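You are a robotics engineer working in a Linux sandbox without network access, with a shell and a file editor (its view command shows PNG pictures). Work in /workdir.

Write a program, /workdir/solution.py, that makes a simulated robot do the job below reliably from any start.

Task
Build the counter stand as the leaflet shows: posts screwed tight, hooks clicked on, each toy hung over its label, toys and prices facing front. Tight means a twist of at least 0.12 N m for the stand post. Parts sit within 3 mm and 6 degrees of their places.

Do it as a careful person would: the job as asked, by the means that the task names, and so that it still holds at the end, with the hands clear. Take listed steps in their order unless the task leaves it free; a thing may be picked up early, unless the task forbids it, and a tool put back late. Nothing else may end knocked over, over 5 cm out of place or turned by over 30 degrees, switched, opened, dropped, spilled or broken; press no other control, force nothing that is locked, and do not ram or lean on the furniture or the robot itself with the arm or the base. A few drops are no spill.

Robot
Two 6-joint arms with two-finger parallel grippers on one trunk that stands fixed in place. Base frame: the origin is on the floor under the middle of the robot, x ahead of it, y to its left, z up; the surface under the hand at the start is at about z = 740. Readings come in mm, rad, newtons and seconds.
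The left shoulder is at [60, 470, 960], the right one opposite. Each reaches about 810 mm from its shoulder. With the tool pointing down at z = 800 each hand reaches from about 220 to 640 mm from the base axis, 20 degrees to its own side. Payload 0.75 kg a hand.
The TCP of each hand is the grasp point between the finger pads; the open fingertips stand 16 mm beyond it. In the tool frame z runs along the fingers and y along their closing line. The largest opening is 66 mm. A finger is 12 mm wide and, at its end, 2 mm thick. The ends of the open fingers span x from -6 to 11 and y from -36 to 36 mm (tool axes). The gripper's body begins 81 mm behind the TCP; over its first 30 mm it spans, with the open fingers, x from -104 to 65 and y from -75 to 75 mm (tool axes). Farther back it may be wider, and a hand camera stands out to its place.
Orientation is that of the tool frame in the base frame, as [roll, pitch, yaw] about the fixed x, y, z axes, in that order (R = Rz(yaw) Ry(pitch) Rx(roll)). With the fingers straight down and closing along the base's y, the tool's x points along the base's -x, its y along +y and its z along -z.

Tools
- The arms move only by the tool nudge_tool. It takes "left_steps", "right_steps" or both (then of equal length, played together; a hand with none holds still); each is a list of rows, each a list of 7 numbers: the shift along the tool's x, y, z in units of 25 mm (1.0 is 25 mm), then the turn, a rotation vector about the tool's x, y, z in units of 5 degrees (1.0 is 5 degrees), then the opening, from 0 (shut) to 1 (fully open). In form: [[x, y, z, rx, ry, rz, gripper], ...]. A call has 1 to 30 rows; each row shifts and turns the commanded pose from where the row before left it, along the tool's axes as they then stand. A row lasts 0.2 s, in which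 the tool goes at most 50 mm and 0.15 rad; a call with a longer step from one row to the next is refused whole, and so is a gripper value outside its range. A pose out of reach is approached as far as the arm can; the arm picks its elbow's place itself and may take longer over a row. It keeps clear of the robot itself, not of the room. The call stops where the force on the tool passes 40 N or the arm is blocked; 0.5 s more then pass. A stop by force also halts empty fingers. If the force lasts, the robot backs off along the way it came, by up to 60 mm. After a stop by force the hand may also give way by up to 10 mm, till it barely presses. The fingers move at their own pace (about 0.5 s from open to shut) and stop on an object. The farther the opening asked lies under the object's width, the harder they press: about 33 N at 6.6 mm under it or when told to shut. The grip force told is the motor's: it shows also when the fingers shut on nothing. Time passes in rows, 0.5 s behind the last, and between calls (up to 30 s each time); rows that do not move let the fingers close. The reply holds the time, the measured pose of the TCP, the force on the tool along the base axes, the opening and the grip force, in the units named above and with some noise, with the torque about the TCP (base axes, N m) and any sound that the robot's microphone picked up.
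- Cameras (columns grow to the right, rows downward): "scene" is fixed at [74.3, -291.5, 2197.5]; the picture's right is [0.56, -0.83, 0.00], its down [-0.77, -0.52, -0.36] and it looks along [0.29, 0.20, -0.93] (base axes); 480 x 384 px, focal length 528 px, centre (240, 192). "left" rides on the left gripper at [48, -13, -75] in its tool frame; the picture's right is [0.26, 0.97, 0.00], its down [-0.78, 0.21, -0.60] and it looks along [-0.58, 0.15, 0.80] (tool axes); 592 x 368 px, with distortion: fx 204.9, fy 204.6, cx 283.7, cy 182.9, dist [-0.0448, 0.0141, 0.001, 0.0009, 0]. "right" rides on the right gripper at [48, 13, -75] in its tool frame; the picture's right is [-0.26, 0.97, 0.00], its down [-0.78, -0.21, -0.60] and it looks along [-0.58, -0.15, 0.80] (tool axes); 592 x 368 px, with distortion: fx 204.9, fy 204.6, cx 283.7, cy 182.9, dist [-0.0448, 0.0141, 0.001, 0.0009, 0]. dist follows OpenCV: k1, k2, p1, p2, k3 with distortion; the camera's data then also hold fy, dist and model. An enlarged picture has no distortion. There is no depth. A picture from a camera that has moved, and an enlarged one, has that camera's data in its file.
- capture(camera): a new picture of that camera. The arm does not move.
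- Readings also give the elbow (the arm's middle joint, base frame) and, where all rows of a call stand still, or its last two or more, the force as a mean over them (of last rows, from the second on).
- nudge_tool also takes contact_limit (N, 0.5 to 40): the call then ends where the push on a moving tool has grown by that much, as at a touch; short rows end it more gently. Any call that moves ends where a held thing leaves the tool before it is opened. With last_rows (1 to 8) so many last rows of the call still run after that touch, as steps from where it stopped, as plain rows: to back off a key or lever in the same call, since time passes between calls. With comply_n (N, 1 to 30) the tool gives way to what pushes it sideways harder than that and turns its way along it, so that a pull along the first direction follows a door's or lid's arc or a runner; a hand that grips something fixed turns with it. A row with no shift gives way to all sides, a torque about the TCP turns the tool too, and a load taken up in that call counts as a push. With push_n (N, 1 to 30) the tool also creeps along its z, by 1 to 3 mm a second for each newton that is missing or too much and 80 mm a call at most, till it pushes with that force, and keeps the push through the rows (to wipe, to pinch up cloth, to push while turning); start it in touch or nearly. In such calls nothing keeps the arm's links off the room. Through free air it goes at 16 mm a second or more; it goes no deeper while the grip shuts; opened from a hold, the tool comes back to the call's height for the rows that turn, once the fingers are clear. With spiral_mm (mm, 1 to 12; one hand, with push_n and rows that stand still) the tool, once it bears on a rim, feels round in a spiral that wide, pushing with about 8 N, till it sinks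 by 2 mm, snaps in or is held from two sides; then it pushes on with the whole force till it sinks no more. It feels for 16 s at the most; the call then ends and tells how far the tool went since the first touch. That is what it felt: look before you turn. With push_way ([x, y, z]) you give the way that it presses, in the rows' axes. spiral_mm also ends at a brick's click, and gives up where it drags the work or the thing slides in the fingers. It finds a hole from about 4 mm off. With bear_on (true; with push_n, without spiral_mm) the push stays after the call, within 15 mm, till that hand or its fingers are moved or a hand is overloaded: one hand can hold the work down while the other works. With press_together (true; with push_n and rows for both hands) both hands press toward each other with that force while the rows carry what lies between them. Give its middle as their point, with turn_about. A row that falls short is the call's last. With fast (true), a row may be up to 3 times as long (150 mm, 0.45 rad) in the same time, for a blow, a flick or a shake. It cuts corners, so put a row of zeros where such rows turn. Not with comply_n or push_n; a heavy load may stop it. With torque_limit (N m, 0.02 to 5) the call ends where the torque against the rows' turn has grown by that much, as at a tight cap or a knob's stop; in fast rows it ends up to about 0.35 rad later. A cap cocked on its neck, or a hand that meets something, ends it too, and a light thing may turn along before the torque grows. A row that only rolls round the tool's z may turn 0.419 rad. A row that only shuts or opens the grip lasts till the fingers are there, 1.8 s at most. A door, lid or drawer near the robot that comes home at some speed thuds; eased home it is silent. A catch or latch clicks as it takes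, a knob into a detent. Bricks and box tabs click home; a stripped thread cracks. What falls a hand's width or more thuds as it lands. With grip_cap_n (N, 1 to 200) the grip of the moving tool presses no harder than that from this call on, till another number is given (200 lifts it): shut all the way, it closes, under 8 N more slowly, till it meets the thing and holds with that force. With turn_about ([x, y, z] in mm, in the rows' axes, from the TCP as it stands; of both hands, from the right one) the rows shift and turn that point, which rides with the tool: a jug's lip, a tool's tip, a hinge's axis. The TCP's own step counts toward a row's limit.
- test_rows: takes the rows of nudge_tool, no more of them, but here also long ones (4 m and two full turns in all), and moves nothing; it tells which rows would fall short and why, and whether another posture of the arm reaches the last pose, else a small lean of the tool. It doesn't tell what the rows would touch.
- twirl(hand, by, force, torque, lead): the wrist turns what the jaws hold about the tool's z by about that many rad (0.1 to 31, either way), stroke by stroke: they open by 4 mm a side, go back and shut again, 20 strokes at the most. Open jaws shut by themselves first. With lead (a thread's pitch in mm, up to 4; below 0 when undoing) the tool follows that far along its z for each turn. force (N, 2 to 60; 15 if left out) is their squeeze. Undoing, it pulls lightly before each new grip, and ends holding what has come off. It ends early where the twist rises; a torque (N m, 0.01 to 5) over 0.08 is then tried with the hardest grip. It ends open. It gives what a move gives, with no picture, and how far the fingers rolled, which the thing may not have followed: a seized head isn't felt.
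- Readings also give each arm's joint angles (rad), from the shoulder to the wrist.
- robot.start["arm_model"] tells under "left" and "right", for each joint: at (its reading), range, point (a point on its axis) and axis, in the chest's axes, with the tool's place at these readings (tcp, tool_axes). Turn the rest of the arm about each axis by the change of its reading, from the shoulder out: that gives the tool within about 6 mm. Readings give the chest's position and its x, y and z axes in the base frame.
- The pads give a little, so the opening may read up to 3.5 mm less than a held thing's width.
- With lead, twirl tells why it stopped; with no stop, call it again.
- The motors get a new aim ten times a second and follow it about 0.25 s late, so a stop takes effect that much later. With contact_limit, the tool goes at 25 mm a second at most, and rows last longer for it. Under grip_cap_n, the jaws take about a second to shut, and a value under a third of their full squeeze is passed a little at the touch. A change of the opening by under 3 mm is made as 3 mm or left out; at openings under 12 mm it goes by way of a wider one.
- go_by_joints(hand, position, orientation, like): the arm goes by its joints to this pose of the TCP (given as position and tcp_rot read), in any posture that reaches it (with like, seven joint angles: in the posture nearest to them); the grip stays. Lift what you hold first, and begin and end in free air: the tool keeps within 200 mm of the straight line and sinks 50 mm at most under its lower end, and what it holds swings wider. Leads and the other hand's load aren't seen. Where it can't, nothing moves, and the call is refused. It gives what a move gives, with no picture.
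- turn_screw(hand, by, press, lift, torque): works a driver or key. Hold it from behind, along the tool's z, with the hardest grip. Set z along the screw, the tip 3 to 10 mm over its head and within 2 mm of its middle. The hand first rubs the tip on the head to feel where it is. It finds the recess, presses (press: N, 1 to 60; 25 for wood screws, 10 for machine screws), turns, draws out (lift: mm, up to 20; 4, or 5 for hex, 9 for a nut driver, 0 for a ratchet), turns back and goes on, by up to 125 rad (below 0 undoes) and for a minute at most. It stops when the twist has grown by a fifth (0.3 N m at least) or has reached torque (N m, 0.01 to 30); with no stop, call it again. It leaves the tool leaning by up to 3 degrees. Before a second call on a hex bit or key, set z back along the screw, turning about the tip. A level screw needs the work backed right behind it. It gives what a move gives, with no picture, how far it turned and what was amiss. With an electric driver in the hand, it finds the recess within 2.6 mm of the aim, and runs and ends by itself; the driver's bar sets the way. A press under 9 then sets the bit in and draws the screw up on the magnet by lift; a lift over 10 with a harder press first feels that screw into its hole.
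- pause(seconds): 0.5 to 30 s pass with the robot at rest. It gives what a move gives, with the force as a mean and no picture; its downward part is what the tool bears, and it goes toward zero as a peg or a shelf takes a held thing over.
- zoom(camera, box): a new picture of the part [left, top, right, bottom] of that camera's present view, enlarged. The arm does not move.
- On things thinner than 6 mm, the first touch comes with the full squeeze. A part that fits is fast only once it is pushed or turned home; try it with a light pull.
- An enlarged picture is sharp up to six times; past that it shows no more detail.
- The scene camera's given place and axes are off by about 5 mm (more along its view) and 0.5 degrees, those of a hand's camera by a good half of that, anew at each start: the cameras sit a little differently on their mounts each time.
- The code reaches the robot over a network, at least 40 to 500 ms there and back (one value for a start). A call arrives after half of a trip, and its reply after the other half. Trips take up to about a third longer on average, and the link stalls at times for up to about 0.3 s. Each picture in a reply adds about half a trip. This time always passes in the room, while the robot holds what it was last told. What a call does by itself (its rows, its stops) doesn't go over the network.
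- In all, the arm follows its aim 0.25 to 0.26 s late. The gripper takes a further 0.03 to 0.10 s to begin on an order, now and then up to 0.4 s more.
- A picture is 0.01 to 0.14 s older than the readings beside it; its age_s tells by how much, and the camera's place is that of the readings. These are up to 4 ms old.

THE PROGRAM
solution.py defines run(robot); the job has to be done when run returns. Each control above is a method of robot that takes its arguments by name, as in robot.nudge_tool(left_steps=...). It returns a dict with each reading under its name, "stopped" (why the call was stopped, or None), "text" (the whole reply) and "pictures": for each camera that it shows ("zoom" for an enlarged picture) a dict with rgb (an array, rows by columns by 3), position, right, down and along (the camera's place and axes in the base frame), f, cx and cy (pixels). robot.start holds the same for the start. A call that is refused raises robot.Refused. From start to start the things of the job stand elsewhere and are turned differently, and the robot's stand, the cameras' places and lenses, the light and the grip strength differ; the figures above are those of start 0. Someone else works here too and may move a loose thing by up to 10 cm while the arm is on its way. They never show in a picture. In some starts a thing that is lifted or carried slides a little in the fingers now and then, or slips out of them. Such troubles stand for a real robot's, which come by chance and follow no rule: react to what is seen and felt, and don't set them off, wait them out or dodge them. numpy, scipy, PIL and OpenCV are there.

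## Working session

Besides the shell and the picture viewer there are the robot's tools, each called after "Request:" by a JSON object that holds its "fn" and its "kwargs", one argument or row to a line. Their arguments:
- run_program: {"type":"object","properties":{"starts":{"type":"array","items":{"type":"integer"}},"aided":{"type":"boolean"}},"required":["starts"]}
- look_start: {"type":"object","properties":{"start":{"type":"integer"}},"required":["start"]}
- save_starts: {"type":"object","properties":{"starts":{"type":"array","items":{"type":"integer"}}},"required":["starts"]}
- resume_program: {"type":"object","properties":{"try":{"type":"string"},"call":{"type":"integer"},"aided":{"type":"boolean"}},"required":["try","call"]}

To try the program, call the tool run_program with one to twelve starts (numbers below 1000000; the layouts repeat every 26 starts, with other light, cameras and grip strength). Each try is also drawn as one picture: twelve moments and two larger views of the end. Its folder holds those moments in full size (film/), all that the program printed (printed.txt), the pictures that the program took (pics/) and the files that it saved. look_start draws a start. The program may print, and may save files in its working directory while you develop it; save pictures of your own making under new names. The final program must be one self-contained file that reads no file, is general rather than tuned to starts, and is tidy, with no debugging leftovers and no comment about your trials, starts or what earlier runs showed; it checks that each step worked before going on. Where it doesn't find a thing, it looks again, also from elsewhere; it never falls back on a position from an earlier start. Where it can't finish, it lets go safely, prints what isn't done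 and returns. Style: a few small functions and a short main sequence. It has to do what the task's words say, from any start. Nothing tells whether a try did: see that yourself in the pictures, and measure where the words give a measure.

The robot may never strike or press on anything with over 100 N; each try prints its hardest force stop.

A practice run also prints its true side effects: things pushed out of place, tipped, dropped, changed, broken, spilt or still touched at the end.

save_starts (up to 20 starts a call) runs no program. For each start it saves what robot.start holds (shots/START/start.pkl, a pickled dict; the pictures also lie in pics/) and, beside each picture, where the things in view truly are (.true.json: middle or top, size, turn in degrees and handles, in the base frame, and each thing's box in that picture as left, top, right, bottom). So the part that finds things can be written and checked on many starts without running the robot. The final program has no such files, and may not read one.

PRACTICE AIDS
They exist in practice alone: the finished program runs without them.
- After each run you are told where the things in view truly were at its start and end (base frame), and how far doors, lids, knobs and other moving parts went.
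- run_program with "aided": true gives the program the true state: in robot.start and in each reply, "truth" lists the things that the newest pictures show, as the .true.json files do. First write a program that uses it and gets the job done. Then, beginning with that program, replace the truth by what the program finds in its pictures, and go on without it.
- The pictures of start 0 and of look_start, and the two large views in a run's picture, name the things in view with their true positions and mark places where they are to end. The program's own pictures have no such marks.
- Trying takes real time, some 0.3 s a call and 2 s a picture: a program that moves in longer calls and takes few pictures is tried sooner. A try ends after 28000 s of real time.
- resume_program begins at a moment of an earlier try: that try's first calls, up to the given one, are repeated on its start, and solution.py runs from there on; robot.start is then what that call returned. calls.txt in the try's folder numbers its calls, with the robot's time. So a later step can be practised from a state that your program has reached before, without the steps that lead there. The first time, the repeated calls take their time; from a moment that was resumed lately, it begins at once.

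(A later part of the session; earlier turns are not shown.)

```bash
cd /workdir && cat src/70_kinds* src/85_fast* src/90_main*
```

```text
# ------------------------------------------------------------------------------------------- how parts are handled

BACK = pose(-45 * Z)
MAKESHIFT = 10  # A grip that costs so much serves for picking up only.


def pinches(point, closing, ahead, tilts, width, cost=0.0, depth=8.0):
    """Grips (tool pose, width, cost) whose tips reach `depth` mm past a point, tilted about the closing line."""
    return [(facing(point, apply(pose(turn=tilt * DEG * closing), ahead), side * closing)
             @ pose((-3.5, 0, depth - 15.5)), width, cost) for tilt in tilts for side in both(1)]


def opening_for(width):
    return np.minimum(width + 13, WIDEST)


class Kind:
    """A sort of part: its grips, its `way` into its seat, and the `spots` that meet the seat within `slack`.

    It may be pushed on with `force`, and has jammed if it then still lags by `jam` mm. In picking it up, the hand
    may be askew by one of the angles `skews`, since the part lines itself up as the fingers shut.
    """

    def __init__(self, shape, grips, way, spots, slack=4.5, force=9.0, jam=9.0, skews=(0,)):
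        self.shape, self.balls, self.way, self.spots = shape, shape.balls(9), way, np.array(spots, float)
        self.turns, self.slack, self.force, self.jam, self.skews = shape.turns, slack, force, jam, np.array(skews) * DEG
        tools, widths, costs = (np.array(column) for column in zip(*grips))
        hands = moved(tools @ pose(-Z * [[[0]], [[15]], [[30]]]), hand_balls(opening_for(widths)))
        kept = clearance(hands, [(shape, np.eye(4))]).min(0) > 1.5
        self.grips, self.widths, self.costs = self.turns[:, None] @ tools[kept], widths[kept], costs[kept]

    def cost_of(self, grip):
        """The cost of the listed grip that is nearest to the given one."""
        return self.costs[norm(self.grips[..., :3, 3] - grip[:3, 3], axis=2).min(0).argmin()]

    def handover_costs(self, grip, width):
        """For each grip of a second hand, how near it comes to the hand that has the given grip."""
        giver = [part for back in (0, 20, 45) for part in hand_shapes(grip @ pose(-back * Z), opening_for(width))]
        hands = moved(np.array([self.grips, self.grips @ pose(-25 * Z)]), hand_balls(opening_for(self.widths)))
        gaps = clearance(hands, giver + hand_shapes(grip, width), 16).min(0)
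        return np.where(gaps > 5, 6 - gaps / 8 + self.costs, np.inf)

    def handovers(self):
        return np.array([self.handover_costs(*grip).min(0) for grip in zip(self.grips[0], self.widths)])


class Part(Body):
    """A body that a `step` of the leaflet puts at the pose `seat` of its `host`, where it meets its `mates`."""

    def __init__(self, belief, step, name, kind, host, seat, mates=()):
        super().__init__(belief, name, kind.shape)
        self.kind, self.host, self.seat, self.home, self.other_mates = kind, host, seat, host.home @ seat, mates
        self.spread, self.propped = 4.0, 0.7 if kind.shape is PRICE else 9.0
        self.step, self.done, self.tries, self.turned = step, False, 0, 0.0

    @property
    def mates(self):
        return self.other_mates or [self.host]

    def way(self, run_up=0):
        """The poses by which the part goes into its seat, after one that lies `run_up` mm before them."""
        steps = self.kind.way
        if run_up:
            steps = np.array([pose(run_up * unit(steps[0, :3, 3] - steps[1, :3, 3])) @ steps[0], *steps])
        return self.host.pose @ steps @ self.seat

    def offset(self, goal):
        """How far the spots that meet the seat lie from where they would be in the given pose."""
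        spots = self.kind.spots
        return norm(apply(goal @ self.kind.turns, spots) - apply(self.pose, spots), axis=2).max(1).min()

    def lag(self, step):
        """How far the part is from that stretch of its way which begins at a step."""
        return min(map(self.offset, line(*self.way()[[step, -1]], 2)))

    def take_as_seated(self):
        self.put(self.host, self.seat, scatter(1.5, 80 / self.shape.radius))

    def sits(self, slack):
        seat = self.host.pose @ self.seat
        tilt = norm(seat[:3, 2] - self.pose[:3, 2]) if self.shape is POST else self.shape.mismatch(seat, self.pose)
        note('SITS', self.name, misfit(self))  # DEV
        return self.offset(seat) < slack and tilt < 6 * DEG

    def read_print(self, picture, placed, screens):
        """Adds up how the part looks, for each flip that keeps its outline and each design, and takes the best flip."""
        middle, read = self.shape.middle * Z, {CARD: read_card, PRICE: read_price}.get(self.shape)
        side = unit(inv(placed)[:3, 3] - middle)[1]
        if not read or abs(side) < 0.25 or self.done:
            return
        rgb, shows = face_in(picture, self.shape, placed, screens)
        if shows.mean() < 0.35:
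            return
        scores = np.array([read(rgb[::up, ::up], shows[::up, ::up], front == (side < 0))
                           for up in (1, -1) for front in (True, False)])
        if scores.max() > 0.3:
            looks = self.looks + scores * shows.mean()
            flip = looks.max(1).argmax()
            note('  PRINT', self.name, flip, scores[flip], scores.max(1))  # DEV
            self.looks = looks[np.arange(4) ^ flip]
            self.relabel(pose(middle, np.pi * [0 * X, Z, Y, X][flip]) @ pose(-middle))


def post_grips():
    for z, width, cost in ((50, 20, 0), (120, 20, 1.5), (185, 12, 3)):
        for tilt in (-30, 0, 20, 35, 50, 60):
            yield from pinches(z * Z, Y, X, [tilt], width, cost, 8 + abs(tilt) / 15)
    yield from pinches(13 * Z, Y, X, (30, 36, 39, 42), 28, 4, 6)


def bar_grips():
    for x in (-85, -42, -18, 0, 18, 42, 85):
        yield from pinches((x, -11.75, 12), Y, -Z, (-45, -38, -20, 0, 20, 38, 45), 3.5, abs(x) / 30, 7)
    for x, side in itertools.product((-85, -42, 0, 42, 85), both(1)):
        yield from pinches((x, -11.75, 11), Z, side * Y, (-35, 0, 35), 22, 1 + abs(x) / 60)
    for x, aside in itertools.product(STUDS, (-0.2, 0, 0.2)):
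        yield from pinches((x, 0, 37), unit((1, aside, 0)), -Z, range(-140, 141, 20), 20, MAKESHIFT + 9 * abs(aside), 9)


def header_grips():
    for x in range(-100, 101, 25):
        yield from pinches((x, 0, 48), Y, -Z, (0, 20, 32, 42), 4, abs(x) / 30, 13)


def hook_grips():
    for roll in np.linspace(-112.5, 112.5, 11):
        closing, ahead = apply(pose(turn=roll * DEG * Y), [X, -Z])
        for y in (-30, -56):
            yield from pinches((0, y, 11.8), closing, ahead, (-40, -20, 0, 20, 40), 3, abs(roll) / 100 - y / 60, 6)
    for side in both(1):
        yield from pinches((side * 7, 0, -6), Y, -side * X, range(-60, 61, 20), 10.6, 2, 4)
    yield from pinches((0, -81.3, 22), Y, -Z, (-90, -45, 0, 45, 90), 2.7, 2, 5)
    yield from pinches((0, 0, -6), X, -Z, range(-180, 1, 30), 24, 1, 6)


def card_grips():
    for side in both(1):
        for x, z, tilts, cost in ((26, 47, range(-45, 136, 15), 0), (26, 32, range(45, 136, 15), 0),
                                  (30, -49, range(90, 211, 15), 1), (31, -5, (60, 90, 120), 2)):
            yield from pinches((side * x, 0, z), side * Y, -Z, tilts, 1.6, cost, 7 - 2 * cost)
    yield from pinches((0, 0, -50), Y, Z, (-30, 0, 30), 1.6, 2, 4)
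    yield from pinches((0, -12, -13), X, Y, (-40, 0, 40), 46, 4, 7)


def price_grips():
    for x in (-15, 0, 15):
        yield from pinches((x, 0, 17), Y, -Z, range(-100, 101, 10), 11, abs(x) / 15, 7)
    yield from pinches((0, 0, 17), X, -Z, [*range(-60, 61, 10), *range(90, 271, 30)], 52, 1.5, 3)


def drop_way(*heights):
    return pose(np.outer(heights, Z))


POSTS = Kind(POST, post_grips(), drop_way(17, 2), [(0, 0, 0)], slack=8, jam=7.5)
BARS = Kind(BAR, bar_grips(), drop_way(82, 52, 25, 0), [(x, 0, 0) for x in STUDS])
HEADERS = Kind(HEADER, header_grips(), drop_way(31, 5, 0), [(x, 0, 0) for x in STUDS])
HOOKS = Kind(HOOK, hook_grips(), drop_way(26, 0), [(0, 0, -15)], skews=(0, -15, 15, -30, 30))
PRICES = Kind(PRICE, price_grips(), drop_way(20, -1), [(0, 0, 0)], force=6, jam=11.5, skews=(0, -15, 15, -30, 30))
CARDS = Kind(CARD, card_grips(), pose([(0, -46, 8), (0, -38, 8), (0, -24, 3), (0, 0, 2)]), [(0, 0, 43)],
             force=1.5, skews=(0, -20, 20, -35, 35, -45, 45))
# ------------------------------------------------------------------------------------------- screwing and clicking

THREAD = 3 * 2 * np.pi
BIT = 6 * DEG
SHAFT, FOOT = 20, 28
OPENINGS = {SHAFT: 33, FOOT: 37}


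def longest_swing(arm, post, width):
    """Tool poses, given from the base, of the longest clockwise swing round a post where it is so wide."""
    orbit = post.seat @ pose(turn=-np.arange(120)[:, None, None] * BIT * Z) @ POSTS.grips[0, POSTS.widths == width]
    tools, obstacles = post.host.pose @ orbit, arm.world.obstacles(post)
    fine = arm.effort([tools[:-1], tools[1:], tools[1:] @ BACK], obstacles, OPENINGS[width], 1.5) < np.inf
    runs = np.array(list(itertools.accumulate(fine, lambda run, good: (run + 1) * good, initial=0 * fine[0])))
    end, grip = np.unravel_index(runs.argmax(), runs.shape)
    return orbit[end + 1 - runs.max():end + 1, grip][:36]


def reach_round(world, post, width):
    """Brings the hand that can swing the farthest round a post. Returns its arm and the swing."""
    arm, swing = max(((arm, longest_swing(arm, post, width)) for arm in world.arms), key=lambda pair: len(pair[1]))
    note('SWING', width, len(swing), arm.side, swing[:1, 2, 3].round(), round(turn_of(post.pose)[2] / DEG))  # DEV
    if len(swing) < 3:
        raise NoWay("no hand has room to turn the post")
    arm.other.park()
    reach_for(arm, world.base, swing[0], OPENINGS[width])
    return arm, swing


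def stroke(arm, post, swing, width):
    """Grips a post, turns it through a swing and goes back. Returns the width, twist and squeeze at the far end."""
    base = post.host
    arm.settle(base.pose @ swing[0], within=1.8)
    arm.grip(0)
    arm.follow(np.vstack([arm.goal, arm.solve(base.pose @ swing[1:])]), 25, free=False)
    felt = arm.width, arm.moment[2], arm.squeeze
    note('FELT', round(post.turned / DEG), *felt)  # DEV
    arm.grip(OPENINGS[width])
    base.loosen(4 * NUDGE, post.pose)
    arm.world.glimpse(base)
    arm.follow(np.vstack([arm.joints, arm.solve(base.pose @ swing[-2::-1])]), free=False)
    return felt


def tighten(arm, post, swing, width):
    """Makes short strokes till the fingers are felt to slip on the post. Returns how hard they squeezed."""
    middle, felt = max(len(swing) // 2 - 2, 0), np.zeros((0, 3))
    arm.follow(np.vstack([arm.joints, arm.solve(post.host.pose @ swing[:middle + 1])]), free=False)
    for _ in range(20):
        felt = np.vstack([felt, stroke(arm, post, swing[middle:middle + 4], width)])
        felt = felt[felt[:, 0] > width - 1.8]
        if len(felt) >= 7 and felt[-5:, 1].mean() > 0.07:
            break
    arm.glide(arm.tool.pose @ BACK, free=False)
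    if len(felt) < 7:
        raise Mishap("the fingers lose the post")
    return felt[:, 2].mean()


def screw_tight(world, post):
    """Screws a post down by its shaft. Weak fingers slip there too soon, so they finish at its wider foot."""
    arm, swing = reach_round(world, post, SHAFT)
    for _ in range(int((THREAD - post.turned) / BIT / (len(swing) - 1)) + 4):
        if post.turned < THREAD and stroke(arm, post, swing, SHAFT)[0] > 0.6 * SHAFT:
            post.turned += (len(swing) - 1) * BIT
    if tighten(arm, post, swing, SHAFT) < 24:
        try:
            arm, swing = reach_round(world, post, FOOT)
            tighten(arm, post, swing, FOOT)
        except NoWay:
            print("No hand gets at the foot of a post, so it may not be quite tight.")
    if post.turned < THREAD or not looks_seated(world, post, 2.6):
        post.turned = min(post.turned, THREAD / 3)
        raise Mishap("the post is not down on the base")


def click_on(world, hook):
    """Pushes a hook's clip straight down with the shut fingertips, till it is heard to snap."""
    leans = pose(turn=box(*2 * [np.arange(-45, 46, 15) * DEG], [0]))[:, None]
    ways = np.vstack(pose(3 * Z) @ leans @ facing(0 * Z, -Z, compass(4)) @ pose((-3.5, 0, -15.5)))
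    tools = hook.pose @ ways
    costs = np.array([arm.effort(drop_way(40, 7)[:, None] @ tools, world.obstacles(), 0)
                      for arm in world.arms]) + 8 * tools[:, 2, 2]
    if costs.min() == np.inf:
        raise NoWay("no hand gets at the hook's clip")
    side, way = np.unravel_index(costs.argmin(), costs.shape)
    arm, way = world.arms[side], ways[way]
    arm.other.park()
    arm.grip(0)
    arm.travel(arm.solve(pose(40 * Z) @ hook.pose @ way))
    for force in (17, 22, 27):
        arm.settle(pose(10 * Z) @ hook.pose @ way, within=2)
        world.look(arm.camera, hook.pose[:3, 3], 70, hook.host, hook)
        arm.settle(pose(6 * Z) @ hook.pose @ way)
        arm.glide(pose(-2 * Z) @ hook.pose @ way, 5, free=False)
        arm.press(-force * Z, hook.pose[:3, 3], 0.7)
        note('PUSH', force, arm.force, 'snap' in world.heard)  # DEV
        arm.glide(pose(40 * Z) @ hook.pose @ way, free=False)
        if "snap" in world.heard:
            return
    raise Mishap("the hook does not click on")


# --------------------------------------------------------------------------------------------------------- the job

PATIENCE = 7


def lay_out(world):
    """Lists the things on the table, each part with its seat."""
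    part = functools.partial(Part, world.belief)
    base = world.base = Body(world.belief, "base", BASE)
    posts = [part(2, "post", POSTS, base, pose((x, 42, 12))) for x in STUDS]
    bar = part(3, "bar", BARS, base, pose((0, 42, 154)), posts)
    hooks = [part(4, "hook", HOOKS, bar, pose((x, -11.75, 22), 1.5 * DEG * X)) for x in SLOTS]
    hanging = pose((0, -38, -13), 6 * DEG * X) @ pose(-47 * Z)
    cards = [part(step, "toy card", CARDS, hook, hanging) for step, hook in zip((5, 5, 6, 6), hooks)]
    prices = [part(7, "price holder", PRICES, hook, pose((0, -81.35, 13.2))) for hook in hooks]
    header = part(8, "header", HEADERS, base, pose((0, 42, 208)), [*posts, bar])
    leaflet, *racks = Body(world.belief, "leaflet", LEAFLET), *(Body(world.belief, "rack", rack) for rack in RACKS)
    world.parts = [*posts, bar, *hooks, *cards, *prices, header]
    world.bodies = [base, leaflet, header, bar, *racks, *posts, *cards, *prices, *hooks]


def explore(world):
    world.wanted.update(world.bodies)
    for arm in world.arms:
        with contextlib.suppress(NoWay):
            arm.glide(pose(max(1100 - arm.tool.pose[2, 3], 20) * Z) @ arm.tool.pose, free=False)
    locate(world, world.base)
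    calibrate(world, 430, [(-0.3, 0.4, 1), (-0.7, 0.1, 1), (-0.3, 0.8, 1)])
    find(world, [body for body in world.bodies if not body.known])


def next_part(world):
    """The part whose turn it is. Each card is first given to the hook over its label."""
    hooks, cards = ([part for part in world.parts if part.kind is kind] for kind in (HOOKS, CARDS))
    looks = [card.looks[0] * np.ones(len(hooks)) for card in cards]
    for card, slot in zip(cards, linear_sum_assignment(looks, maximize=True)[1]):
        card.host, card.step = hooks[slot], 5 + slot // 2
    return min((part for part in world.parts if not part.done), default=None, key=lambda part: (
        part.step, not world.holder(part), part.tries // 2, world.bodies.index(part.host)))


def install(world, part):
    """Gets a part from wherever it is into its seat, and fastens it."""
    if not world.base.known:
        locate(world, world.base)
    if any(arm.held not in (None, part) for arm in world.arms):
        withdraw(world)
    if part.parent is not (host := part.host):
        arm = carry_to_seat(world.holder(part) or pick(world, part, costs_to_go(world, part)), part)
        if next_part(world) is not part or part.host is not host:
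            raise Mishap("the card belongs on another hook")
        world.heard = ""
        set_in(arm, part)
    if not part.turned:
        check_seated(world, part)
    if part.kind is POSTS:
        screw_tight(world, part)
    if part.kind is HOOKS:
        click_on(world, part)
    part.put(part.host, part.seat, scatter((1, 0.3, 0.3), (1.5, 1, 1)) if part.kind is HOOKS else scatter(0.2, 0.15))
    part.done = True


def assemble(world, last_step):
    """Whether all parts up to a step of the leaflet could be put on."""
    while (part := next_part(world)) and part.step <= last_step:
        if part.tries == PATIENCE:
            return False
        checkpoint(world, str(DBG.n)); note('INSTALL', part.name, world.parts.index(part), part.tries)  # DEV
        if attempt(world, install, part):
            continue
        part.tries += 1
        neighbours = sorted(set(world.loose_parts) - {part}, key=lambda other: norm(other.middle - part.middle))
        if part.tries == 4:
            attempt(world, withdraw)
        elif part in world.loose_parts and part.tries in (3, 5) and neighbours and norm(neighbours[0].middle - part.middle) < 130:
            clear_away(world, neighbours[0])
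    return True


def build(world):
    if bad_for_posts(world.base.pose) > 45:
        place_base(world)
    attempt(world, calibrate, 240, [(-1, 0.2, 1), (-0.6, 1, 0.6), (-1, -0.3, 0.5), (0, 0, 1), (-1, 0.5, 0.4)])
    make_room(world, [world.base.pose])
    if assemble(world, 7) and bad_for_header(world.base.pose) > 60:
        place_base(world)
    assemble(world, 8)
    for part in [part for part in world.parts if part.done and part.kind in (CARDS, PRICES)]:
        attempt(world, check_seated, part)
    assemble(world, 8)


def run(robot):
    world = World(robot)
    lay_out(world)
    if any(attempt(world, explore) for _ in range(3)):
        checkpoint(world, 'seen'); report(world)  # DEV
        build(world)
    any(attempt(world, withdraw) for _ in range(3))
    missing = [part.name for part in world.parts if not part.done]
    print("Not done: " + ", ".join(missing) if missing else "The stand is built.")
```

```bash
cd /workdir && cat src/80_hand*
```

```text
# --------------------------------------------------------------------------------- picking, handing over, setting in

NUDGE = scatter((1.5, 1.5, 0), (0, 0, 0.4))
SLIP = scatter((7, 1.5, 7), (6, 9, 6))
SWINGS = pose(10 * Z, np.arange(-100, 101, 20)[:, None] * DEG * Y) @ pose(-10 * Z)


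def pick_costs(world, part, obstacles):
    """The cost of each grip on a part that lies on the table, by arm, skew, turn and grip, and the tool poses."""
    kind, skews = part.kind, part.kind.skews[:, None, None]
    tips = part.pose @ kind.grips @ pose(8 * Z)
    tools = tips @ pose(turn=skews[..., None] * (X if kind is CARDS else tips[..., 2, :3])) @ pose(-8 * Z)
    steps = [tools @ BACK, tools @ pose(-20 * Z), tools, pose(40 * Z) @ tools]
    costs = np.array([arm.effort(steps, obstacles, opening_for(kind.widths + 16 * abs(skews))) for arm in world.arms])
    return costs + kind.costs + (2 if kind is CARDS else 8) * abs(skews), tools


def seat_costs(arm, part, grips, widths, least=0.8):
    """The cost of setting a part into its seat with each of some grips."""
    tools, obstacles = [step @ grips for step in part.way(25)], arm.world.obstacles(part)
    return arm.effort(tools + [tools[-1] @ BACK], obstacles, opening_for(widths), least)


def costs_to_go(world, part):
    """For each arm and grip, the least cost of getting the part into its seat, by handovers if need be."""
    kind = part.kind
    costs = np.array([seat_costs(arm, part, kind.grips, kind.widths).min(0) for arm in world.arms])
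    costs += np.where(kind.costs < MAKESHIFT, kind.costs, np.inf)
    for _ in range(3):
        costs = np.minimum(costs, (kind.handovers + costs[::-1, None]).min(2))
    return costs


def reach_for(arm, body, grip, opening):
    """Brings the open fingers round a body, looking on the way whether it is still there."""
    world = arm.world
    arm.open_to(opening)
    arm.travel(arm.solve(body.pose @ grip @ BACK))
    body.loosen(NUDGE, pose(body.middle))
    for back in (45, 18):
        arm.settle(body.pose @ grip @ pose(-back * Z), within=back / 12)
        seen = world.look(arm.camera, (body.pose @ grip)[:3, 3], 75, body)[0] or world.glimpse(body)
        if not seen and body is not arm.other.held:
            body.known = False
            raise Mishap(f"the {body.name} is not where it was")
        if norm(turn_of(inv(arm.tool.pose) @ body.pose @ grip)) > 25 * DEG:
            raise Mishap(f"the {body.name} lies another way round")
    arm.settle(body.pose @ grip, within=1.8)


def close_on(arm, part, grip, width):
    arm.grip(0)
    note('GRIP', part.name, width, arm.width, arm.squeeze)  # DEV
    if not 0.9 * width - 2 < arm.width < width + 7:
        part.known = part is arm.other.held
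        let_go(arm, width)
        raise Mishap(f"the fingers missed the {part.name}")
    part.put(arm.tool, inv(grip), scatter((2.5, 1, 2.5), (3, 4, 3)), arm.tool.pose)
    arm.held = part


def let_go(arm, width=0):
    arm.held = None
    arm.grip(opening_for(max(width, arm.width + 1)))
    arm.glide(arm.tool.pose @ BACK, free=False)


def is_buried(world, part):
    others = [(other.shape, other.pose) for other in world.parts if other.known and other is not part]
    return clearance(moved(drop_way(12, 18, 24, 30) @ part.pose, part.kind.balls), others).min() < -2


def lift(arm, part):
    """Takes a part clear: back out of its seat, out from under what leans on it, or else straight up."""
    world = arm.world
    if part.lag(0) < 20:
        for step in part.way(10)[-2::-1]:
            if part.lag(-1) < norm((step - part.way()[-1])[:3, 3]):
                arm.glide(pose((step - part.pose)[:3, 3]) @ arm.tool.pose, 8, free=False)
        return
    if is_buried(world, part):
        shifts = np.linspace(0.2, 1, 9)[:, None, None] * (75 * compass(16) + 10 * Z)
        gaps = clearance(moved(pose(shifts) @ part.pose, part.kind.balls), world.things(part), 10)
        costs = arm.effort(pose(shifts) @ arm.tool.pose, arm.obstacles(), arm.width) - gaps.sum(0)
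        note('PULL', costs)  # DEV
        if costs.min() < np.inf:
            arm.glide(pose(shifts[-1, costs.argmin()]) @ arm.tool.pose, 8, free=False)
    arm.glide(pose(40 * Z) @ arm.tool.pose, free=False)


def pick(world, part, later):
    """Picks a part up, minding what each arm and grip will cost `later`. Returns the arm."""
    if not part.known:
        locate(world, part)
    kind, (costs, tools) = part.kind, pick_costs(world, part, world.obstacles())
    costs += np.broadcast_to(later, (2, len(kind.widths)))[:, None, None]
    side, skew, turn, grip = np.unravel_index((costs + part.tries * RANDOM.random(costs.shape)).argmin(), costs.shape)
    note('PICK', part.name, side, skew, turn, grip, costs.min().round(1), np.isfinite(costs).sum(), kind.grips[0, grip, :3, 3], kind.grips[0, grip, :3, 2])  # DEV
    if costs.min() == np.inf:
        raise NoWay(f"no hand gets at the {part.name}")
    arm, angle, width = world.arms[side], kind.skews[skew], kind.widths[grip]
    arm.other.park()
    reach_for(arm, part, inv(part.pose) @ tools[skew, turn, grip], opening_for(width + 16 * abs(angle)))
    if angle and kind is CARDS:
        arm.glide(arm.tool.pose @ pose(50 * abs(angle) * np.sign(arm.tool.pose[2, 1]) * Y))
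    close_on(arm, part, kind.grips[turn, grip], width)
    lift(arm, part)
    return arm


def meeting(giver, part, grip, width):
    """The giver's joint angles at which the other hand best takes the part with this grip, and the cost."""
    taker, count = giver.other, 2500
    places = RANDOM.uniform((300, -160, 860), (520, 160, 1120), (count, 3))
    gives = facing(places, RANDOM.normal((0.3, -giver.sign, -0.3), 0.6, (count, 3)), RANDOM.normal(0, 1, (count, 3)))
    takes = gives @ part.local @ grip
    ease = np.minimum(leeway(giver.solve(gives)), leeway(taker.solve(takes)))
    gives, takes = (tools[np.argsort(-ease)[:250]] for tools in (gives, takes))
    obstacles = giver.world.obstacles(part)
    costs = giver.effort([gives, gives @ BACK], obstacles, giver.width, 22) + gives[:, 2, 3] / 100
    costs += taker.effort([takes, takes @ BACK], obstacles, width, 22)
    costs += np.where(clearance(moved(gives, giver.load()), obstacles) > 22, 0, np.inf)
    costs += norm(giver.solve(gives) - giver.joints, axis=1) / 4
    return giver.solve(gives[costs.argmin()]), costs.min()


def hand_over(giver, part):
    """Passes a part to the other hand, unless it turns out to have swung. Returns the arm that then holds it."""
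    world, taker, kind = giver.world, giver.other, part.kind
    costs = kind.handover_costs(inv(part.local), giver.width) + costs_to_go(world, part)[world.arms.index(taker)]
    options = []
    for turn, grip in zip(*np.unravel_index(np.argsort(costs, axis=None)[:12], costs.shape)):
        joints, cost = meeting(giver, part, kind.grips[turn, grip], kind.widths[grip])
        options.append((cost + costs[turn, grip], joints, kind.grips[turn, grip], kind.widths[grip]))
    cost, joints, grip, width = min(options, key=lambda option: option[0])
    note('HANDOVER', part.name, costs.min().round(1), np.array([o[0] for o in options]).round(), grip[:3, 3], grip[:3, 2])  # DEV
    if cost == np.inf:
        raise NoWay(f"the {part.name} cannot be handed over")
    taker.park()
    giver.travel(joints)
    _, closing, ahead, place = (part.pose @ grip)[:3].T
    if not examine(giver, part, [part.middle], closing * np.sign(closing @ (taker.tool.pose[:3, 3] - place)) - ahead):
        return giver
    reach_for(taker, part, grip, opening_for(width))
    close_on(taker, part, inv(part.pose) @ taker.tool.pose, width)
    let_go(giver)
    return taker


def examine(arm, part, spots, way, tools=()):
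    """Measures how a part lies in the fingers, from where the other hand is not in the way of some tool poses.

    Returns whether it lies about as it was believed to.
    """
    world, camera, radius, believed = arm.world, arm.other.camera, part.shape.radius, part.local
    kept_free = [shape for tool in tools for shape in arm.shapes(arm.solve(tool))]
    part.loosen(scatter((3, 0.3, 3), (1, 6, 1)), arm.tool.pose)
    for widely in (False, True, True):
        world.view(arm.other, np.array(spots), way, 120 + radius + 40 * widely, kept_free)
        picture = world.snap(camera, part.middle, 25 + radius * (1 + widely))
        if widely:
            world.choose(camera, picture, part, [(arm.tool, swung, SLIP, arm.tool.pose) for swung in SWINGS @ believed])
        if world.measure(camera, picture, part):
            world.look(arm.camera, part.middle, 25 + radius, part)
            return part.shape.mismatch(believed, part.local) < 20 * DEG
        part.local = believed
        spots, way = [*spots, part.middle], unit(way) + RANDOM.normal(0, 0.5, 3)
    put_down(arm, part)
    raise Mishap(f"the {part.name} does not show in the fingers")


def resting_poses(arm, part, count=30000):
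    """Random poses on the table, with their costs, in which a held part nearly rests and the hand stays above it."""
    tilts = RANDOM.normal(0, (1, 1, 0), (800, 3)) * RANDOM.uniform(-0.1, 1, (800, 1)).clip(0)
    rests = RANDOM.integers(min(len(part.shape.rests), 2 if part.kind is CARDS else 3), size=len(tilts))
    places, hand = pose(turn=tilts) @ part.shape.rests[rests], hand_balls(opening_for(arm.width + 8))
    places[:, 2, 3] += arm.world.base.pose[2, 3] + 1 - apply(places, np.vstack(part.shape.ends))[..., 2].min(1)
    clear = clearance(moved(places @ inv(part.local), hand), FURNITURE[:1]) > 0
    costs = np.where(clear, 10 * norm(tilts, axis=1) + 3 * rests, np.inf)
    chosen, yaws = RANDOM.choice(np.argsort(costs)[:30], count), RANDOM.uniform(0, 2 * np.pi, (count, 1))
    places = pose(RANDOM.uniform((230, -520, 0), (780, 660, 0), (count, 3)), yaws * Z) @ places[chosen]
    in_reach = leeway(arm.solve(places @ inv(part.local))) > 0.15
    return places[in_reach], costs[chosen][in_reach]


def put_down(arm, part, reserved=()):
    """Lays a part on a free spot of the table."""
    world, balls, (places, costs) = arm.world, part.kind.balls, resting_poses(arm, part)
    things = [*world.things(part), *world.stand_to_be(world.base.pose), *reserved]
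    for every, count in ((len(balls) // 8, 1500), (2, 500)):
        gaps = clearance(moved(places, balls[::every]), things + FURNITURE[1:] + world.brinks, 45)
        kept = np.argsort(np.where(gaps > 5, costs - gaps / 3, np.inf))[:count]
        places, costs, gaps = places[kept], costs[kept], gaps[kept]
    tools, opening = places @ inv(part.local), opening_for(arm.width + 8)
    costs += np.where(gaps > 5, -gaps / 3, np.inf)
    costs += arm.effort([pose(50 * Z) @ tools, tools, tools @ BACK], FURNITURE + things, opening, 0)
    if costs.min() == np.inf:
        raise NoWay(f"there is no room to put the {part.name} down")
    note('DOWN', part.name, np.isfinite(costs).sum(), costs.min().round(1), gaps[costs.argmin()].round(), places[costs.argmin(), :3, 3].round(), places[costs.argmin(), 2, :3].round(2))  # DEV
    arm.other.park()
    arm.travel(arm.solve(pose(50 * Z) @ tools[costs.argmin()]))
    arm.glide(tools[costs.argmin()], 6, free=False)
    part.put(None, part.pose, scatter(4, 3), pose(part.middle))
    let_go(arm)
    part.known = world.glimpse(part)


def carry_to_seat(arm, part):
    """Brings a held part before its seat, by handovers if need be. Returns the arm that then holds it."""
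    world, turns = arm.world, part.kind.turns
    for _ in range(7):
        costs = seat_costs(arm, part, turns @ inv(part.local), arm.width, -1)
        note('SEAT', costs.min().round(1))  # DEV
        if costs.min() == np.inf or part.kind.cost_of(inv(part.local)) >= MAKESHIFT:
            arm = hand_over(arm, part)
            continue
        part.relabel(inv(turns[costs.argmin()]))
        arm.other.park()
        arm.travel(arm.solve(part.way(25)[0] @ inv(part.local)))
        tools, front = part.way() @ inv(part.local), [0, -0.7 * arm.sign, 0.4] - world.base.pose[:3, 1]
        steady = examine(arm, part, apply(part.way()[0], part.kind.spots), front, [*tools[[0, -1]], tools[-1] @ BACK])
        if steady and seat_costs(arm, part, inv(part.local)[None], arm.width, -1) < np.inf:
            return arm
    raise Mishap(f"no grip gets the {part.name} to its seat")


def line_up(arm, part):
    """Brings a held part, by sight, to where its way into the seat begins."""
    world, spots = arm.world, part.kind.spots
    world.base.loosen(NUDGE)
    if not world.glimpse(world.base):
        raise Mishap("the base is not where it was")
    for cameras in ([arm.other.camera, world.scene], [arm.other.camera, arm.camera, world.scene]):
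        for spot, camera in itertools.product(apply(part.way()[0], spots), cameras):
            world.look(camera, spot, 70, part, *part.mates)
        arm.settle(part.way()[0] @ inv(part.local), apply(part.local, spots))


def lag_at(arm, part, step):
    """Looks how far a held part lags behind a step of its way."""
    part.loosen(scatter((3, 0.3, 3), (1, 3, 1)), arm.tool.pose)
    arm.world.base.loosen(NUDGE / 4)
    for camera in (arm.other.camera, arm.camera):
        arm.world.look(camera, part.middle, part.shape.radius + 25, part, *part.mates)
    note('STEP', step, misfit(part), arm.force)  # DEV
    return part.lag(step)


def slide_in(arm, part):
    """Slides a part home. Where it sticks, it is coaxed on by pushing and wiggling."""
    kind = part.kind
    for step, ahead in enumerate(unit(np.diff(part.way()[:, :3, 3], axis=0)), 1):
        arm.glide(part.way()[step] @ inv(part.local), 5, free=False)
        forces = [kind.force, kind.force / 2]
        while (lag := lag_at(arm, part, step)) > kind.jam / 2 and forces:
            arm.press(forces.pop() * ahead, apply(part.pose, kind.spots.mean(0)), 2)
        if lag > kind.jam:
            return


def leave_in_seat(arm, part):
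    """Lets go of a part that is in far enough to drop home, and else takes it back out. Returns whether it was in."""
    if part.lag(-1 if part.kind is CARDS else 1) > part.kind.jam:
        lift(arm, part)
        return False
    part.take_as_seated()
    let_go(arm)
    return True


def set_in(arm, part):
    for _ in range(3):
        line_up(arm, part)
        slide_in(arm, part)
        if leave_in_seat(arm, part):
            return
    raise Mishap(f"the {part.name} jams")


def looks_seated(world, part, slack):
    """Looks, from several sides if need be, whether a part sits in its seat. None if it does not show at all."""
    radius, verdict = part.shape.radius, None
    for way in (None, (0.5, -1, 0.5), (-0.5, -1, 0.7), (0, -1, 0.3)):
        part.loosen(scatter(2, 100 / radius), pose(part.middle))
        world.base.loosen(NUDGE)
        if way:
            arm = world.free_arm(part.middle)
            arm.other.park()
            world.view(arm, part.middle, world.base.pose[:3, :3] @ way, 140 + radius)
        seen = [world.look(arm.camera, part.middle, radius + 40, *part.mates, part)[-1] for arm in world.arms
                if arm.camera.covers(part.middle) and norm(arm.camera.pose[:3, 3] - part.middle) < 300 + radius]
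        if any(seen) and (verdict := part.sits(slack)):
            break
    return verdict


def check_seated(world, part):
    if not (verdict := looks_seated(world, part, part.kind.slack)):
        part.hang_on(None)
        part.known, part.done = verdict is not None, False
        raise Mishap(f"the {part.name} does not sit in its seat")


def recover(arm, dropped):
    """After a mishap, frees a hand from the stand, and notes it if the part that it held is gone."""
    if part := arm.held:
        at_seat = part.lag(0) < 15
        if dropped or arm.width < 0.9 * part.kind.widths.min() - 2:
            part.hang_on(None)
            arm.held, part.known = None, at_seat
            if at_seat:
                part.take_as_seated()
        elif at_seat:
            leave_in_seat(arm, part)
    if not arm.held and arm.opening == 0:
        arm.grip(opening_for(arm.width))


def attempt(world, step, *arguments):
    """Whether a step worked. If not, the empty hands draw back and what may have moved is no longer trusted."""
    try:
        step(world, *arguments)
        return True
    except (Mishap, ValueError, IndexError, cv2.error) as mishap:
        print("Mishap:", mishap)
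        if not isinstance(mishap, Mishap): note('CRASH', traceback.format_exc())  # DEV
        dropped = "left the tool" in str(mishap)
        note('MISHAP', mishap, [arm.width for arm in world.arms])  # DEV
    for arm in world.arms:
        with contextlib.suppress(Mishap):
            recover(arm, dropped)
    for arm in 2 * sorted(world.arms, key=lambda arm: arm.held is not None):
        with contextlib.suppress(Mishap):
            arm.park()
    with contextlib.suppress(Mishap):
        locate(world, world.base)
    return False
```

```bash
cd /workdir && cat src/87_tow* build.py lg; ls dev
```

```text
# ----------------------------------------------------------------------------------- making room, moving the base

def pull_of(stud, shift):
    """How the base, which rubs on the table, moves when it is pulled a little way by a stud."""
    turn = np.cross(stud, shift) / (stud @ stud + 170 ** 2)
    return screw(np.r_[shift - np.cross(turn, stud), turn])


HANDLES = box(STUDS, [42], [0])
PULLS = np.array([pull_of(stud, 25 * way) for way in compass(16) for stud in HANDLES])
RIM = Shape([box(both(192), both(68), (0, 4))]).balls(14) + [0, 0, 4, 0]
WRISTS_AT_HEADER = box(both(174), [42], [411])


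def reach_to(bases, points):
    """How far points of the base are from the nearer shoulder."""
    return norm(apply(bases, points)[..., None, :] - SHOULDERS, axis=-1).min(-1)


def bad_for_posts(bases):
    """How far, in mm, poses of the base are from facing the robot with both studs in easy reach."""
    turn = np.arctan2(bases[..., 1, 1], bases[..., 0, 1])
    x, y = bases[..., 0, 3], bases[..., 1, 3]
    excess = [170 * abs(turn) - 35, 460 - x, abs(y) - 190, reach_to(bases, HANDLES).max(-1) - 700]
    return norm(np.maximum(excess, 0), axis=0)


def bad_for_header(bases):
    return 3 * np.maximum(reach_to(bases, WRISTS_AT_HEADER).min(-1) - 565, 0)


def awkwardness(bases):
    return np.hypot(bad_for_posts(bases), bad_for_header(bases))


def set_aside(world, part, reserved=()):
    note('ASIDE', part.name, part.middle)  # DEV
    put_down(world.holder(part) or pick(world, part, 0), part, reserved)
    locate(world, part)


def withdraw(world):
    """Empties the hands and takes them away from the table."""
    for arm in world.arms:
        if arm.held:
            put_down(arm, arm.held)
        arm.park()


def clear_away(world, part, reserved=()):
    if not any(attempt(world, set_aside, part, reserved) for _ in range(2)):
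        attempt(world, withdraw)


def make_room(world, bases):
    """Sets aside the parts that the base would meet in these poses, and those that the stand would bar off."""
    swept, stand = [(BASE, base) for base in bases[1:]], world.stand_to_be(bases[-1])[1:]
    fixtures = world.obstacles(world.base, *world.parts)
    for part in sorted(world.loose_parts, key=lambda part: (is_buried(world, part), -part.middle[2])):
        balls = moved(part.pose, part.kind.balls)
        costs = pick_costs(world, part, [(part.shape, part.pose), *fixtures, *world.stand_to_be(bases[-1], part)])[0]
        barred_off = costs.min() > 9 + pick_costs(world, part, fixtures)[0].min()
        if barred_off or clearance(balls, swept) < 3 or clearance(balls, stand) < 15:
            clear_away(world, part, swept + stand)


def pull_costs(before, after, plans, barred):
    """The cost of each plan's last pull: more after a change of stud, and far more out of reach or at a barred place."""
    reach = reach_to(np.array([before, after]), HANDLES).max(0)
    for place in barred:
        reach[norm(apply(before, HANDLES) - place, axis=2) < 40] = np.inf
    reach = reach[np.arange(len(plans)), plans[:, -1] % 2]
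    return 5 * (np.diff(plans[:, -2:]).sum(1) % 2) + np.interp(reach, (690, 750, 751), (1, 5, 999))


def plan_tow(world, barred):
    """A row of PULLS that takes the base to a handier place, past the racks and through few loose parts."""
    fixtures, cheapest = world.obstacles(world.base, *world.parts)[1:], np.full(128 ** 3, np.inf)
    bases, costs, plans, met = world.base.pose[None], np.zeros(1), np.zeros((1, 0), "i1"), np.zeros(1, int)
    best, tight = (awkwardness(bases)[0] - 15, []), min(clearance(moved(bases[0], RIM), fixtures) - 1, 0)
    while True:
        old, pull = np.divmod(np.arange(len(bases) * len(PULLS)), len(PULLS))
        before, bases, plans = bases[old], bases[old] @ PULLS[pull], np.c_[plans[old], pull.astype("i1")]
        costs = costs[old] + pull_costs(before, bases, plans, barred)
        cells = np.c_[bases[:, :2, 3] / 11, np.arctan2(bases[:, 0, 0], bases[:, 1, 0]) / 0.06].round().astype(int)
        cells, order = cells % 128 @ 128 ** np.arange(3), np.argsort(costs)
        kept = order[np.unique(cells[order], return_index=True)[1]]
        kept = kept[costs[kept] < np.minimum(cheapest[cells[kept]] - 10, best[0])]
        kept = kept[np.argsort(costs[kept] + awkwardness(bases[kept]) / 5)[:1000]]
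        if not len(kept):
            return best[1]
        cheapest[cells[kept]], bases, plans, met = costs[kept], bases[kept], plans[kept], met[old[kept]]
        gaps = clearance(rims := moved(bases, RIM), fixtures)
        costs = costs[kept] + 10 * np.exp(-gaps.clip(0) / 5) + 999 * (gaps < tight)
        for k, part in enumerate(world.loose_parts):
            newly_met = (clearance(rims, [(part.shape, part.pose)], 6.0) < 5) & (~met >> k)
            costs, met = costs + (5 + part.shape.radius / 40) * newly_met, met | newly_met << k
        totals = costs + awkwardness(bases) + 10 * np.exp(-gaps.clip(0) / 15)
        best = min(best, (totals.min(), plans[totals.argmin()].tolist()))


def towed(base, pulls):
    return np.array(list(itertools.accumulate(PULLS[pulls], np.matmul, initial=base.pose)))


def drag(arm, tools, ways):
    """Takes the held end of the base along, pulling harder where the other end has to slide and while it lags."""
    joints, push = arm.solve(pose(5 * Z) @ tools), 0
    torques = levers(arm.poses(joints), tools[:, :3, 3])[0] @ (4 * (Z + ways))[..., None]
    arm.follow(np.vstack([arm.goal, joints + torques[..., 0] / STIFFNESS]), 10, free=False)
    for _ in range(2):
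        if norm((tools[-1] - arm.tool.pose)[:2, 3]) > 12:
            push += 0.8 * (joints[-1] - arm.joints)
            arm.follow([arm.goal, arm.goal], free=False, push=push)
    arm.glide(pose((tools[0, 2, 3] - arm.tool.pose[2, 3]) * Z) @ arm.tool.pose, 5, free=False)


def tow(world, pulls):
    """Takes the base by a stud, or by the post on it, and makes the first few of some pulls."""
    base, post = world.base, world.parts[pulls[0] % 2]
    bases = towed(base, list(itertools.takewhile(lambda pull: pull % 2 == pulls[0] % 2, pulls[:7])))
    height, width, tilts = (50, 20, (20, 35, 50)) if post.done else (8, 8, (30, 36, 40, 45, 60, 75, 90))
    grips = np.array([grip for grip, _, _ in pinches(height * Z, Y, X, tilts, width, depth=width / 2 + 1)])
    # The hand turns a little more clockwise than the base, so that it cannot undo a post.
    handles = bases @ post.seat @ pose(turn=-2 * DEG * np.arange(len(bases))[:, None] * Z)
    tools, opening = handles[:, None] @ np.vstack(POST.turns[:, None] @ grips), opening_for(width + 4)
    costs = np.array([[arm.effort([tools[0] @ BACK, tools[0]], world.obstacles(base, post), opening, 4),
                       *(arm.effort([a, b, b @ BACK], world.obstacles(*world.stand), opening, 4)
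                         for a, b in itertools.pairwise(tools))] for arm in world.arms])
    costs = np.maximum.accumulate(costs, 1)[:, 1:] - np.arange(len(bases) - 1)[:, None] + 2 * tools[0, :, 2, 2]
    note('TOW', pulls[:7], len(pulls), costs.min().round(1), base.pose[:2, 3], round(turn_of(base.pose)[2] / DEG))  # DEV
    if costs.min() == np.inf:
        raise NoWay("no hand gets at the base")
    side, last, grip = np.unravel_index(costs.argmin(), costs.shape)
    arm, tools = world.arms[side], inv(base.pose) @ tools[:last + 2, grip]
    slides = np.diff(bases[:last + 2, :3, 3], axis=0, prepend=bases[:1, :3, 3]) @ bases[last // 2, :3, 0]
    arm.other.park()
    reach_for(arm, base, tools[0], opening)
    arm.grip(0)
    start = arm.tool.pose[:3, 3]
    if arm.width > width - 3.5:
        drag(arm, base.pose @ tools, np.outer(np.tanh(slides / 8), bases[last // 2, :3, 0]))
        base.relabel(inv(bases[0]) @ bases[last + 1])
        base.relabel(pull_of(HANDLES[pulls[0] % 2], (inv(base.pose) @ arm.tool.pose - tools[0])[:3, 3] * [1, 1, 0]))
        base.loosen(scatter((2, 2, 0), (0, 0, 3)), base.pose @ post.seat)
    shift = norm(arm.tool.pose[:3, 3] - start)
    let_go(arm, width)
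    note('TOWED', last + 1, round(shift), bases[last + 1, :2, 3], round(turn_of(bases[last + 1])[2] / DEG), base.pose[:2, 3], round(turn_of(base.pose)[2] / DEG))  # DEV
    locate(world, base)
    if shift < 8:
        raise Mishap("the base does not come along")


def place_base(world):
    """Tows the base to a handier place, as far as there is room."""
    barred = []
    for _ in range(20):
        if not world.base.known or not (pulls := plan_tow(world, barred)):
            return
        make_room(world, towed(world.base, pulls))
        if not any(attempt(world, tow, pulls) for _ in range(2) if world.base.known):
            barred.append(apply(world.base.pose, HANDLES[pulls[0] % 2]))
import glob,sys
parts=[open(f).read().rstrip('\n') for f in sorted(glob.glob('/workdir/src/*.py'))]
code='\n\n\n'.join(parts)+'\n'
open('/workdir/dev/sol.py','w').write(code)
extra=''.join('\n\n'+open('/workdir/dev/'+f+'.py').read() for f in sys.argv[1:])
open('/workdir/solution.py','w').write(code+extra)
#!/bin/bash
# usage: lg RUN [regex] [width] [from] [to]
d=/workdir/runs/$1; [ -d $d ] || d=$(ls -d /workdir/runs/$1* | head -1)
sed -E -e 's/ +/ /g; s/\[ /[/g; s/\. / /g; s/ \]/]/g; s/-0([] ])/0\1/g; s/^\[([0-9]+) [0-9]+s c[0-9]+\]/\1/; s/ share//; s/ 0.00 sur 0.0 inno.*//' $d/log.txt | awk -v a=${4:-0} -v b=${5:-99999} '$1+0>=a && $1+0<=b' | grep -E "${2:-.}" | cut -c1-${3:-170}
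__pycache__
dbg.py
det.py
e0.py
e1.py
e10.py
e2.py
e3.py
e4.py
e5.py
e6.py
e7.py
e8.py
e9.py
ex.py
fake.py
k0.py
m0.py
metro.py
sol.py
v0.py
x.py
```

```bash
cd /workdir && cat dev/dbg.py dev/x.py dev/e1.py; cat tmp/h.py; ls runs/042_start71 | head -30; cat runs/042_start71/printed.txt | head -60
```

```text
# ---- development harness (appended by build.py)
import traceback, pickle, os, time, sys, types, io
np.set_printoptions(precision=2, suppress=True, linewidth=220)
cv2.setNumThreads(1)
class Enough(BaseException): pass
class DBG: limit = 99999; on = False; n = 0; t = 0; name = ''; k = 0; log = None; world = None
def note(*a):
    if DBG.log is None: DBG.log = open('log.txt', 'w'); os.makedirs('fits', exist_ok=True)
    print('[%d %.0fs c%.0f]' % (DBG.n, DBG.t, time.process_time()), *a, file=DBG.log, flush=True)
def draw(pic, items, screens=(), im=None):
    im = pic.rgb[:, :, ::-1].copy() if im is None else im
    for shape, T, col in items:
        P, _ = pic.outline(shape, T, screens, 300)
        for u in pic.project(apply(T, P)): cv2.circle(im, (int(u[0] * 8), int(u[1] * 8)), 6, col, -1, cv2.LINE_AA, 3)
    return im
def _wrap(cls, name):
    def deco(f):
        old = getattr(cls, name); setattr(cls, name, lambda *a, **k: f(old, *a, **k))
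    return deco
@_wrap(World, 'call')
def _(old, self, control, **a):
    DBG.world = self
    r = old(self, control, **a); DBG.n += 1; DBG.t = r.get('t', DBG.t); DBG.reply = r
    if 'truth' in r: DBG.truth = r['truth']
    extra = [l for l in r['text'].split('\n') if not l.startswith(('t:', 'left_', 'right_', 'chest', 'left joints allow', 'right joints allow', 'stops so far'))]
    if DBG.n > DBG.limit: raise Enough
    if control != 'zoom' and extra: note('  TEXT', extra)
    return r
@_wrap(World, 'measure')
def _(old, self, camera, picture, body, *a, **k):
    DBG.name = camera.name[0] + '_' + body.name.replace(' ', '_'); before = body.middle; DBG.on = True
    ok = old(self, camera, picture, body, *a, **k); f = DBG.fit; DBG.on = False
    note('  fit', DBG.name, 'ok' if ok else 'FAIL', 'share %.2f sur %.1f' % (f.share, f.surprise), 'inno', DBG.inno, 'at', body.middle.round(1))
    return ok
@_wrap(Picture, 'fit')
def _(old, self, shape, expected, cov, screens):
    f = DBG.fit = old(self, shape, expected, cov, screens); DBG.k += 1
    if not DBG.on: return f
    if DBG.log is None: note('')
    m = pose(shape.middle); DBG.inno = (twist_of(inv(expected @ m) @ f.pose @ m) / [1, 1, 1, DEG, DEG, DEG]).round(1)
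    im = draw(self, [(shape, expected, (0, 0, 255)), (shape, f.pose, (0, 255, 0))], screens)
    cv2.putText(im, '%d %s %.2f %.0f' % (DBG.n, DBG.name, f.share, f.surprise), (3, 14), 0, .5, (0, 255, 255), 1)
    cv2.imwrite('fits/%04d_%s.jpg' % (DBG.n, DBG.name), im)
    if f.share < 0.6 or f.surprise > 20 or DBG.n < 260: dump(dict(data=dict(rgb=self.rgb, f=self.focal, cx=self.centre[0] + .5, cy=self.centre[1] + .5), shape=shape, expected=expected, cov=cov, screens=screens, fit=f), 'fits/%04d_%s.pkl' % (DBG.n, DBG.name))
    return f
@_wrap(Arm, 'follow')
def _(old, self, path, *a, **k):
    t = DBG.t; old(self, path, *a, **k)
    note('    move', self.side[0], len(path), '%.1fs' % (DBG.t - t), 'tcp', self.tool.pose[:3, 3].round(1), 'miss', (self.tool.pose - self.poses(self.goal)[6])[:3, 3].round(1), 'dq', ((self.joints - self.goal) * 1e3).round(1), 'F', self.force, 'w', self.width)
    if abs(self.joints - self.goal).max() > .09: note('ASTRAY', self.goal, self.joints, [l for l in DBG.reply['text'].split('\n') if not l.startswith((self.other.side, 'chest'))], DBG.reply['stopped'])
def _named():
    G = globals(); out = {}
    for k, v in G.items():
        if isinstance(v, (Shape, type, types.FunctionType)) and (isinstance(v, Shape) or getattr(v, '__module__', None) == World.__module__): out[k] = v
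        elif type(v).__name__ == 'Kind': out[k] = v
        elif isinstance(v, list) and v and isinstance(v[0], Shape): out.update({'%s#%d' % (k, i): x for i, x in enumerate(v)})
    return out
def dump(obj, f):
    ids = {id(v): k for k, v in _named().items()}
    if DBG.world is not None: ids[id(DBG.world.robot)] = '#robot'
    ids.pop(id(None), 0)
    class P(pickle.Pickler):
        def persistent_id(s, o): return ids.get(id(o))
    with open(f, 'wb') as h: P(h).dump(obj)
def undump(f, robot=None):
    names = _named(); names['#robot'] = robot
    class U(pickle.Unpickler):
        def persistent_load(s, k): return names.get(k)
    return U(open(f, 'rb')).load()
def checkpoint(world, tag):
    note('CHECKPOINT', tag); dump((world, DBG.n), 'state_%s.pkl' % tag)
def restore(robot, f):
    world, DBG.n = undump(f, robot); DBG.world = world
    if robot:
        for a in world.arms: a.read(robot.start)
    return world
def shot(w, cam, c, r, name):
    p = w.snap(cam, np.array(c, float), r); cv2.imwrite('%s.png' % name, p.rgb[..., ::-1]); return p
def keep_plan(w, view):
    cv2.imwrite('plan%d.jpg' % DBG.n, view.rgb[..., ::-1]); l = view.light; view.light = None; dump((view, w), 'plan%d.pkl' % DBG.n); view.light = l
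def misfit(self):
    error = inv(self.host.pose @ self.seat @ self.kind.turns) @ self.pose
    error = error[norm(turn_of(error), axis=1).argmin()]
    return ((apply(self.pose, self.kind.spots) - apply(self.pose @ inv(error), self.kind.spots)) @ self.host.pose[:3, :3]).round(1).tolist(), (turn_of(error) / DEG).round(1).tolist()
def report(w):
    import re; sys.path.insert(0, '/workdir'); from truthlib import things
    T = things(int(re.search(r'start(\d+)', os.getcwd())[1]) % 26); off = w.base.middle - [t for t in T if 'base' in t['name']][0]['centre']
    for t in T:
        b = min(w.bodies, key=lambda b: norm(t['centre'] + off - b.middle) + 1e3 * (not b.known)); R = b.pose; e = b.middle - off - t['centre']
        dy = (np.arctan2(R[1, 0], R[0, 0]) / DEG - t['yaw'] + 180) % 360 - 180; dt = np.arccos(R[2, 2].clip(-1, 1)) / DEG - t['tilt']
        bad = norm(e) > 8 or abs(dt) > 6 or (abs(dy) > 8 and len(b.shape.turns) == 1) or ('card' in t['name'] and 'ybgp'[b.looks[0].argmax()] != t['name'][0])
        note('BADBODY' if bad else 'BODY', t['name'], t['centre'], b.name, e.round(), 'tilt', t['tilt'], round(dt), 'dyaw', round(dy))
    note('MISSING', [b.name for b in w.bodies if not b.known])
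_run=run
def run(robot):
    DBG.limit=2600
    try: _run(robot)
    except Enough: print('ENOUGH',[p.name for p in DBG.world.parts if not p.done])
import sys; sys.path.insert(0,'/workdir')
exec(open('/workdir/dev/sol.py').read()); exec(open('/workdir/dev/dbg.py').read()); exec(open('/workdir/dev/x.py').read())
import glob
def note(*a): print(*a)
def sheet(ims, cols, name):
    h=max(i.shape[0] for i in ims); w=max(i.shape[1] for i in ims); rows=-(-len(ims)//cols)
    S=np.zeros((rows*h,cols*w,3),'u1')
    for k,i in enumerate(ims): S[k//cols*h:k//cols*h+i.shape[0],k%cols*w:k%cols*w+i.shape[1]]=i if i.ndim==3 else i[...,None]
    cv2.imwrite(name,S)
def topdown(w, extra=(), k=0.5):
    im=np.full((int(750*k),int(1400*k),3),255,'u1')
    def dr(shape,T,col):
        E=apply(T,np.vstack(shape.ends)); U=(np.c_[760-E[:,1],930-E[:,0]]*k).round().astype(int).reshape(-1,2,2)
        cv2.polylines(im,list(U),False,col,1,cv2.LINE_AA)
    for s,T in extra: dr(s,T,(0,180,0))
    for b in w.bodies:
        if b.known: dr(b.shape,b.pose,(0,0,200) if b is w.base else (0,0,0))
    return cv2.rectangle(im,(0,0),im.shape[1::-1],(200,0,0))
calls.txt
film
film.png
fits
log.txt
pics
plan1262.jpg
plan1262.pkl
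plan1282.jpg
plan1282.pkl
plan1287.jpg
plan1287.pkl
plan1429.jpg
plan1429.pkl
plan1444.jpg
plan1444.pkl
plan21.jpg
plan21.pkl
plan274.jpg
plan274.pkl
plan319.jpg
plan319.pkl
plan380.jpg
plan380.pkl
plan391.jpg
plan391.pkl
plan397.jpg
plan397.pkl
plan462.jpg
plan462.pkl
Mishap: the toy card is not where it was
Mishap: the base does not come along
Mishap: the base does not come along
Mishap: the base does not come along
Mishap: the base does not come along
Mishap: the base does not come along
Mishap: the base does not come along
Mishap: the base does not come along
Mishap: the base does not come along
Mishap: the post does not show in the fingers
Mishap: the post does not show in the fingers
Mishap: the post does not show in the fingers
Mishap: the post does not show in the fingers
Mishap: the post does not show in the fingers
Mishap: the post does not show in the fingers
Mishap: the post does not show in the fingers
Mishap: stopped in row 13 (left hand): the held thing left the tool; the commanded pose is now the measured one
Mishap: the post does not show in the fingers
Mishap: the post does not show in the fingers
Mishap: the post does not show in the fingers
Mishap: the post does not show in the fingers
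Mishap: the post does not show in the fingers
Not done: post, post, bar, hook, hook, hook, hook, toy card, toy card, toy card, toy card, price holder, price holder, price holder, price holder, header
```

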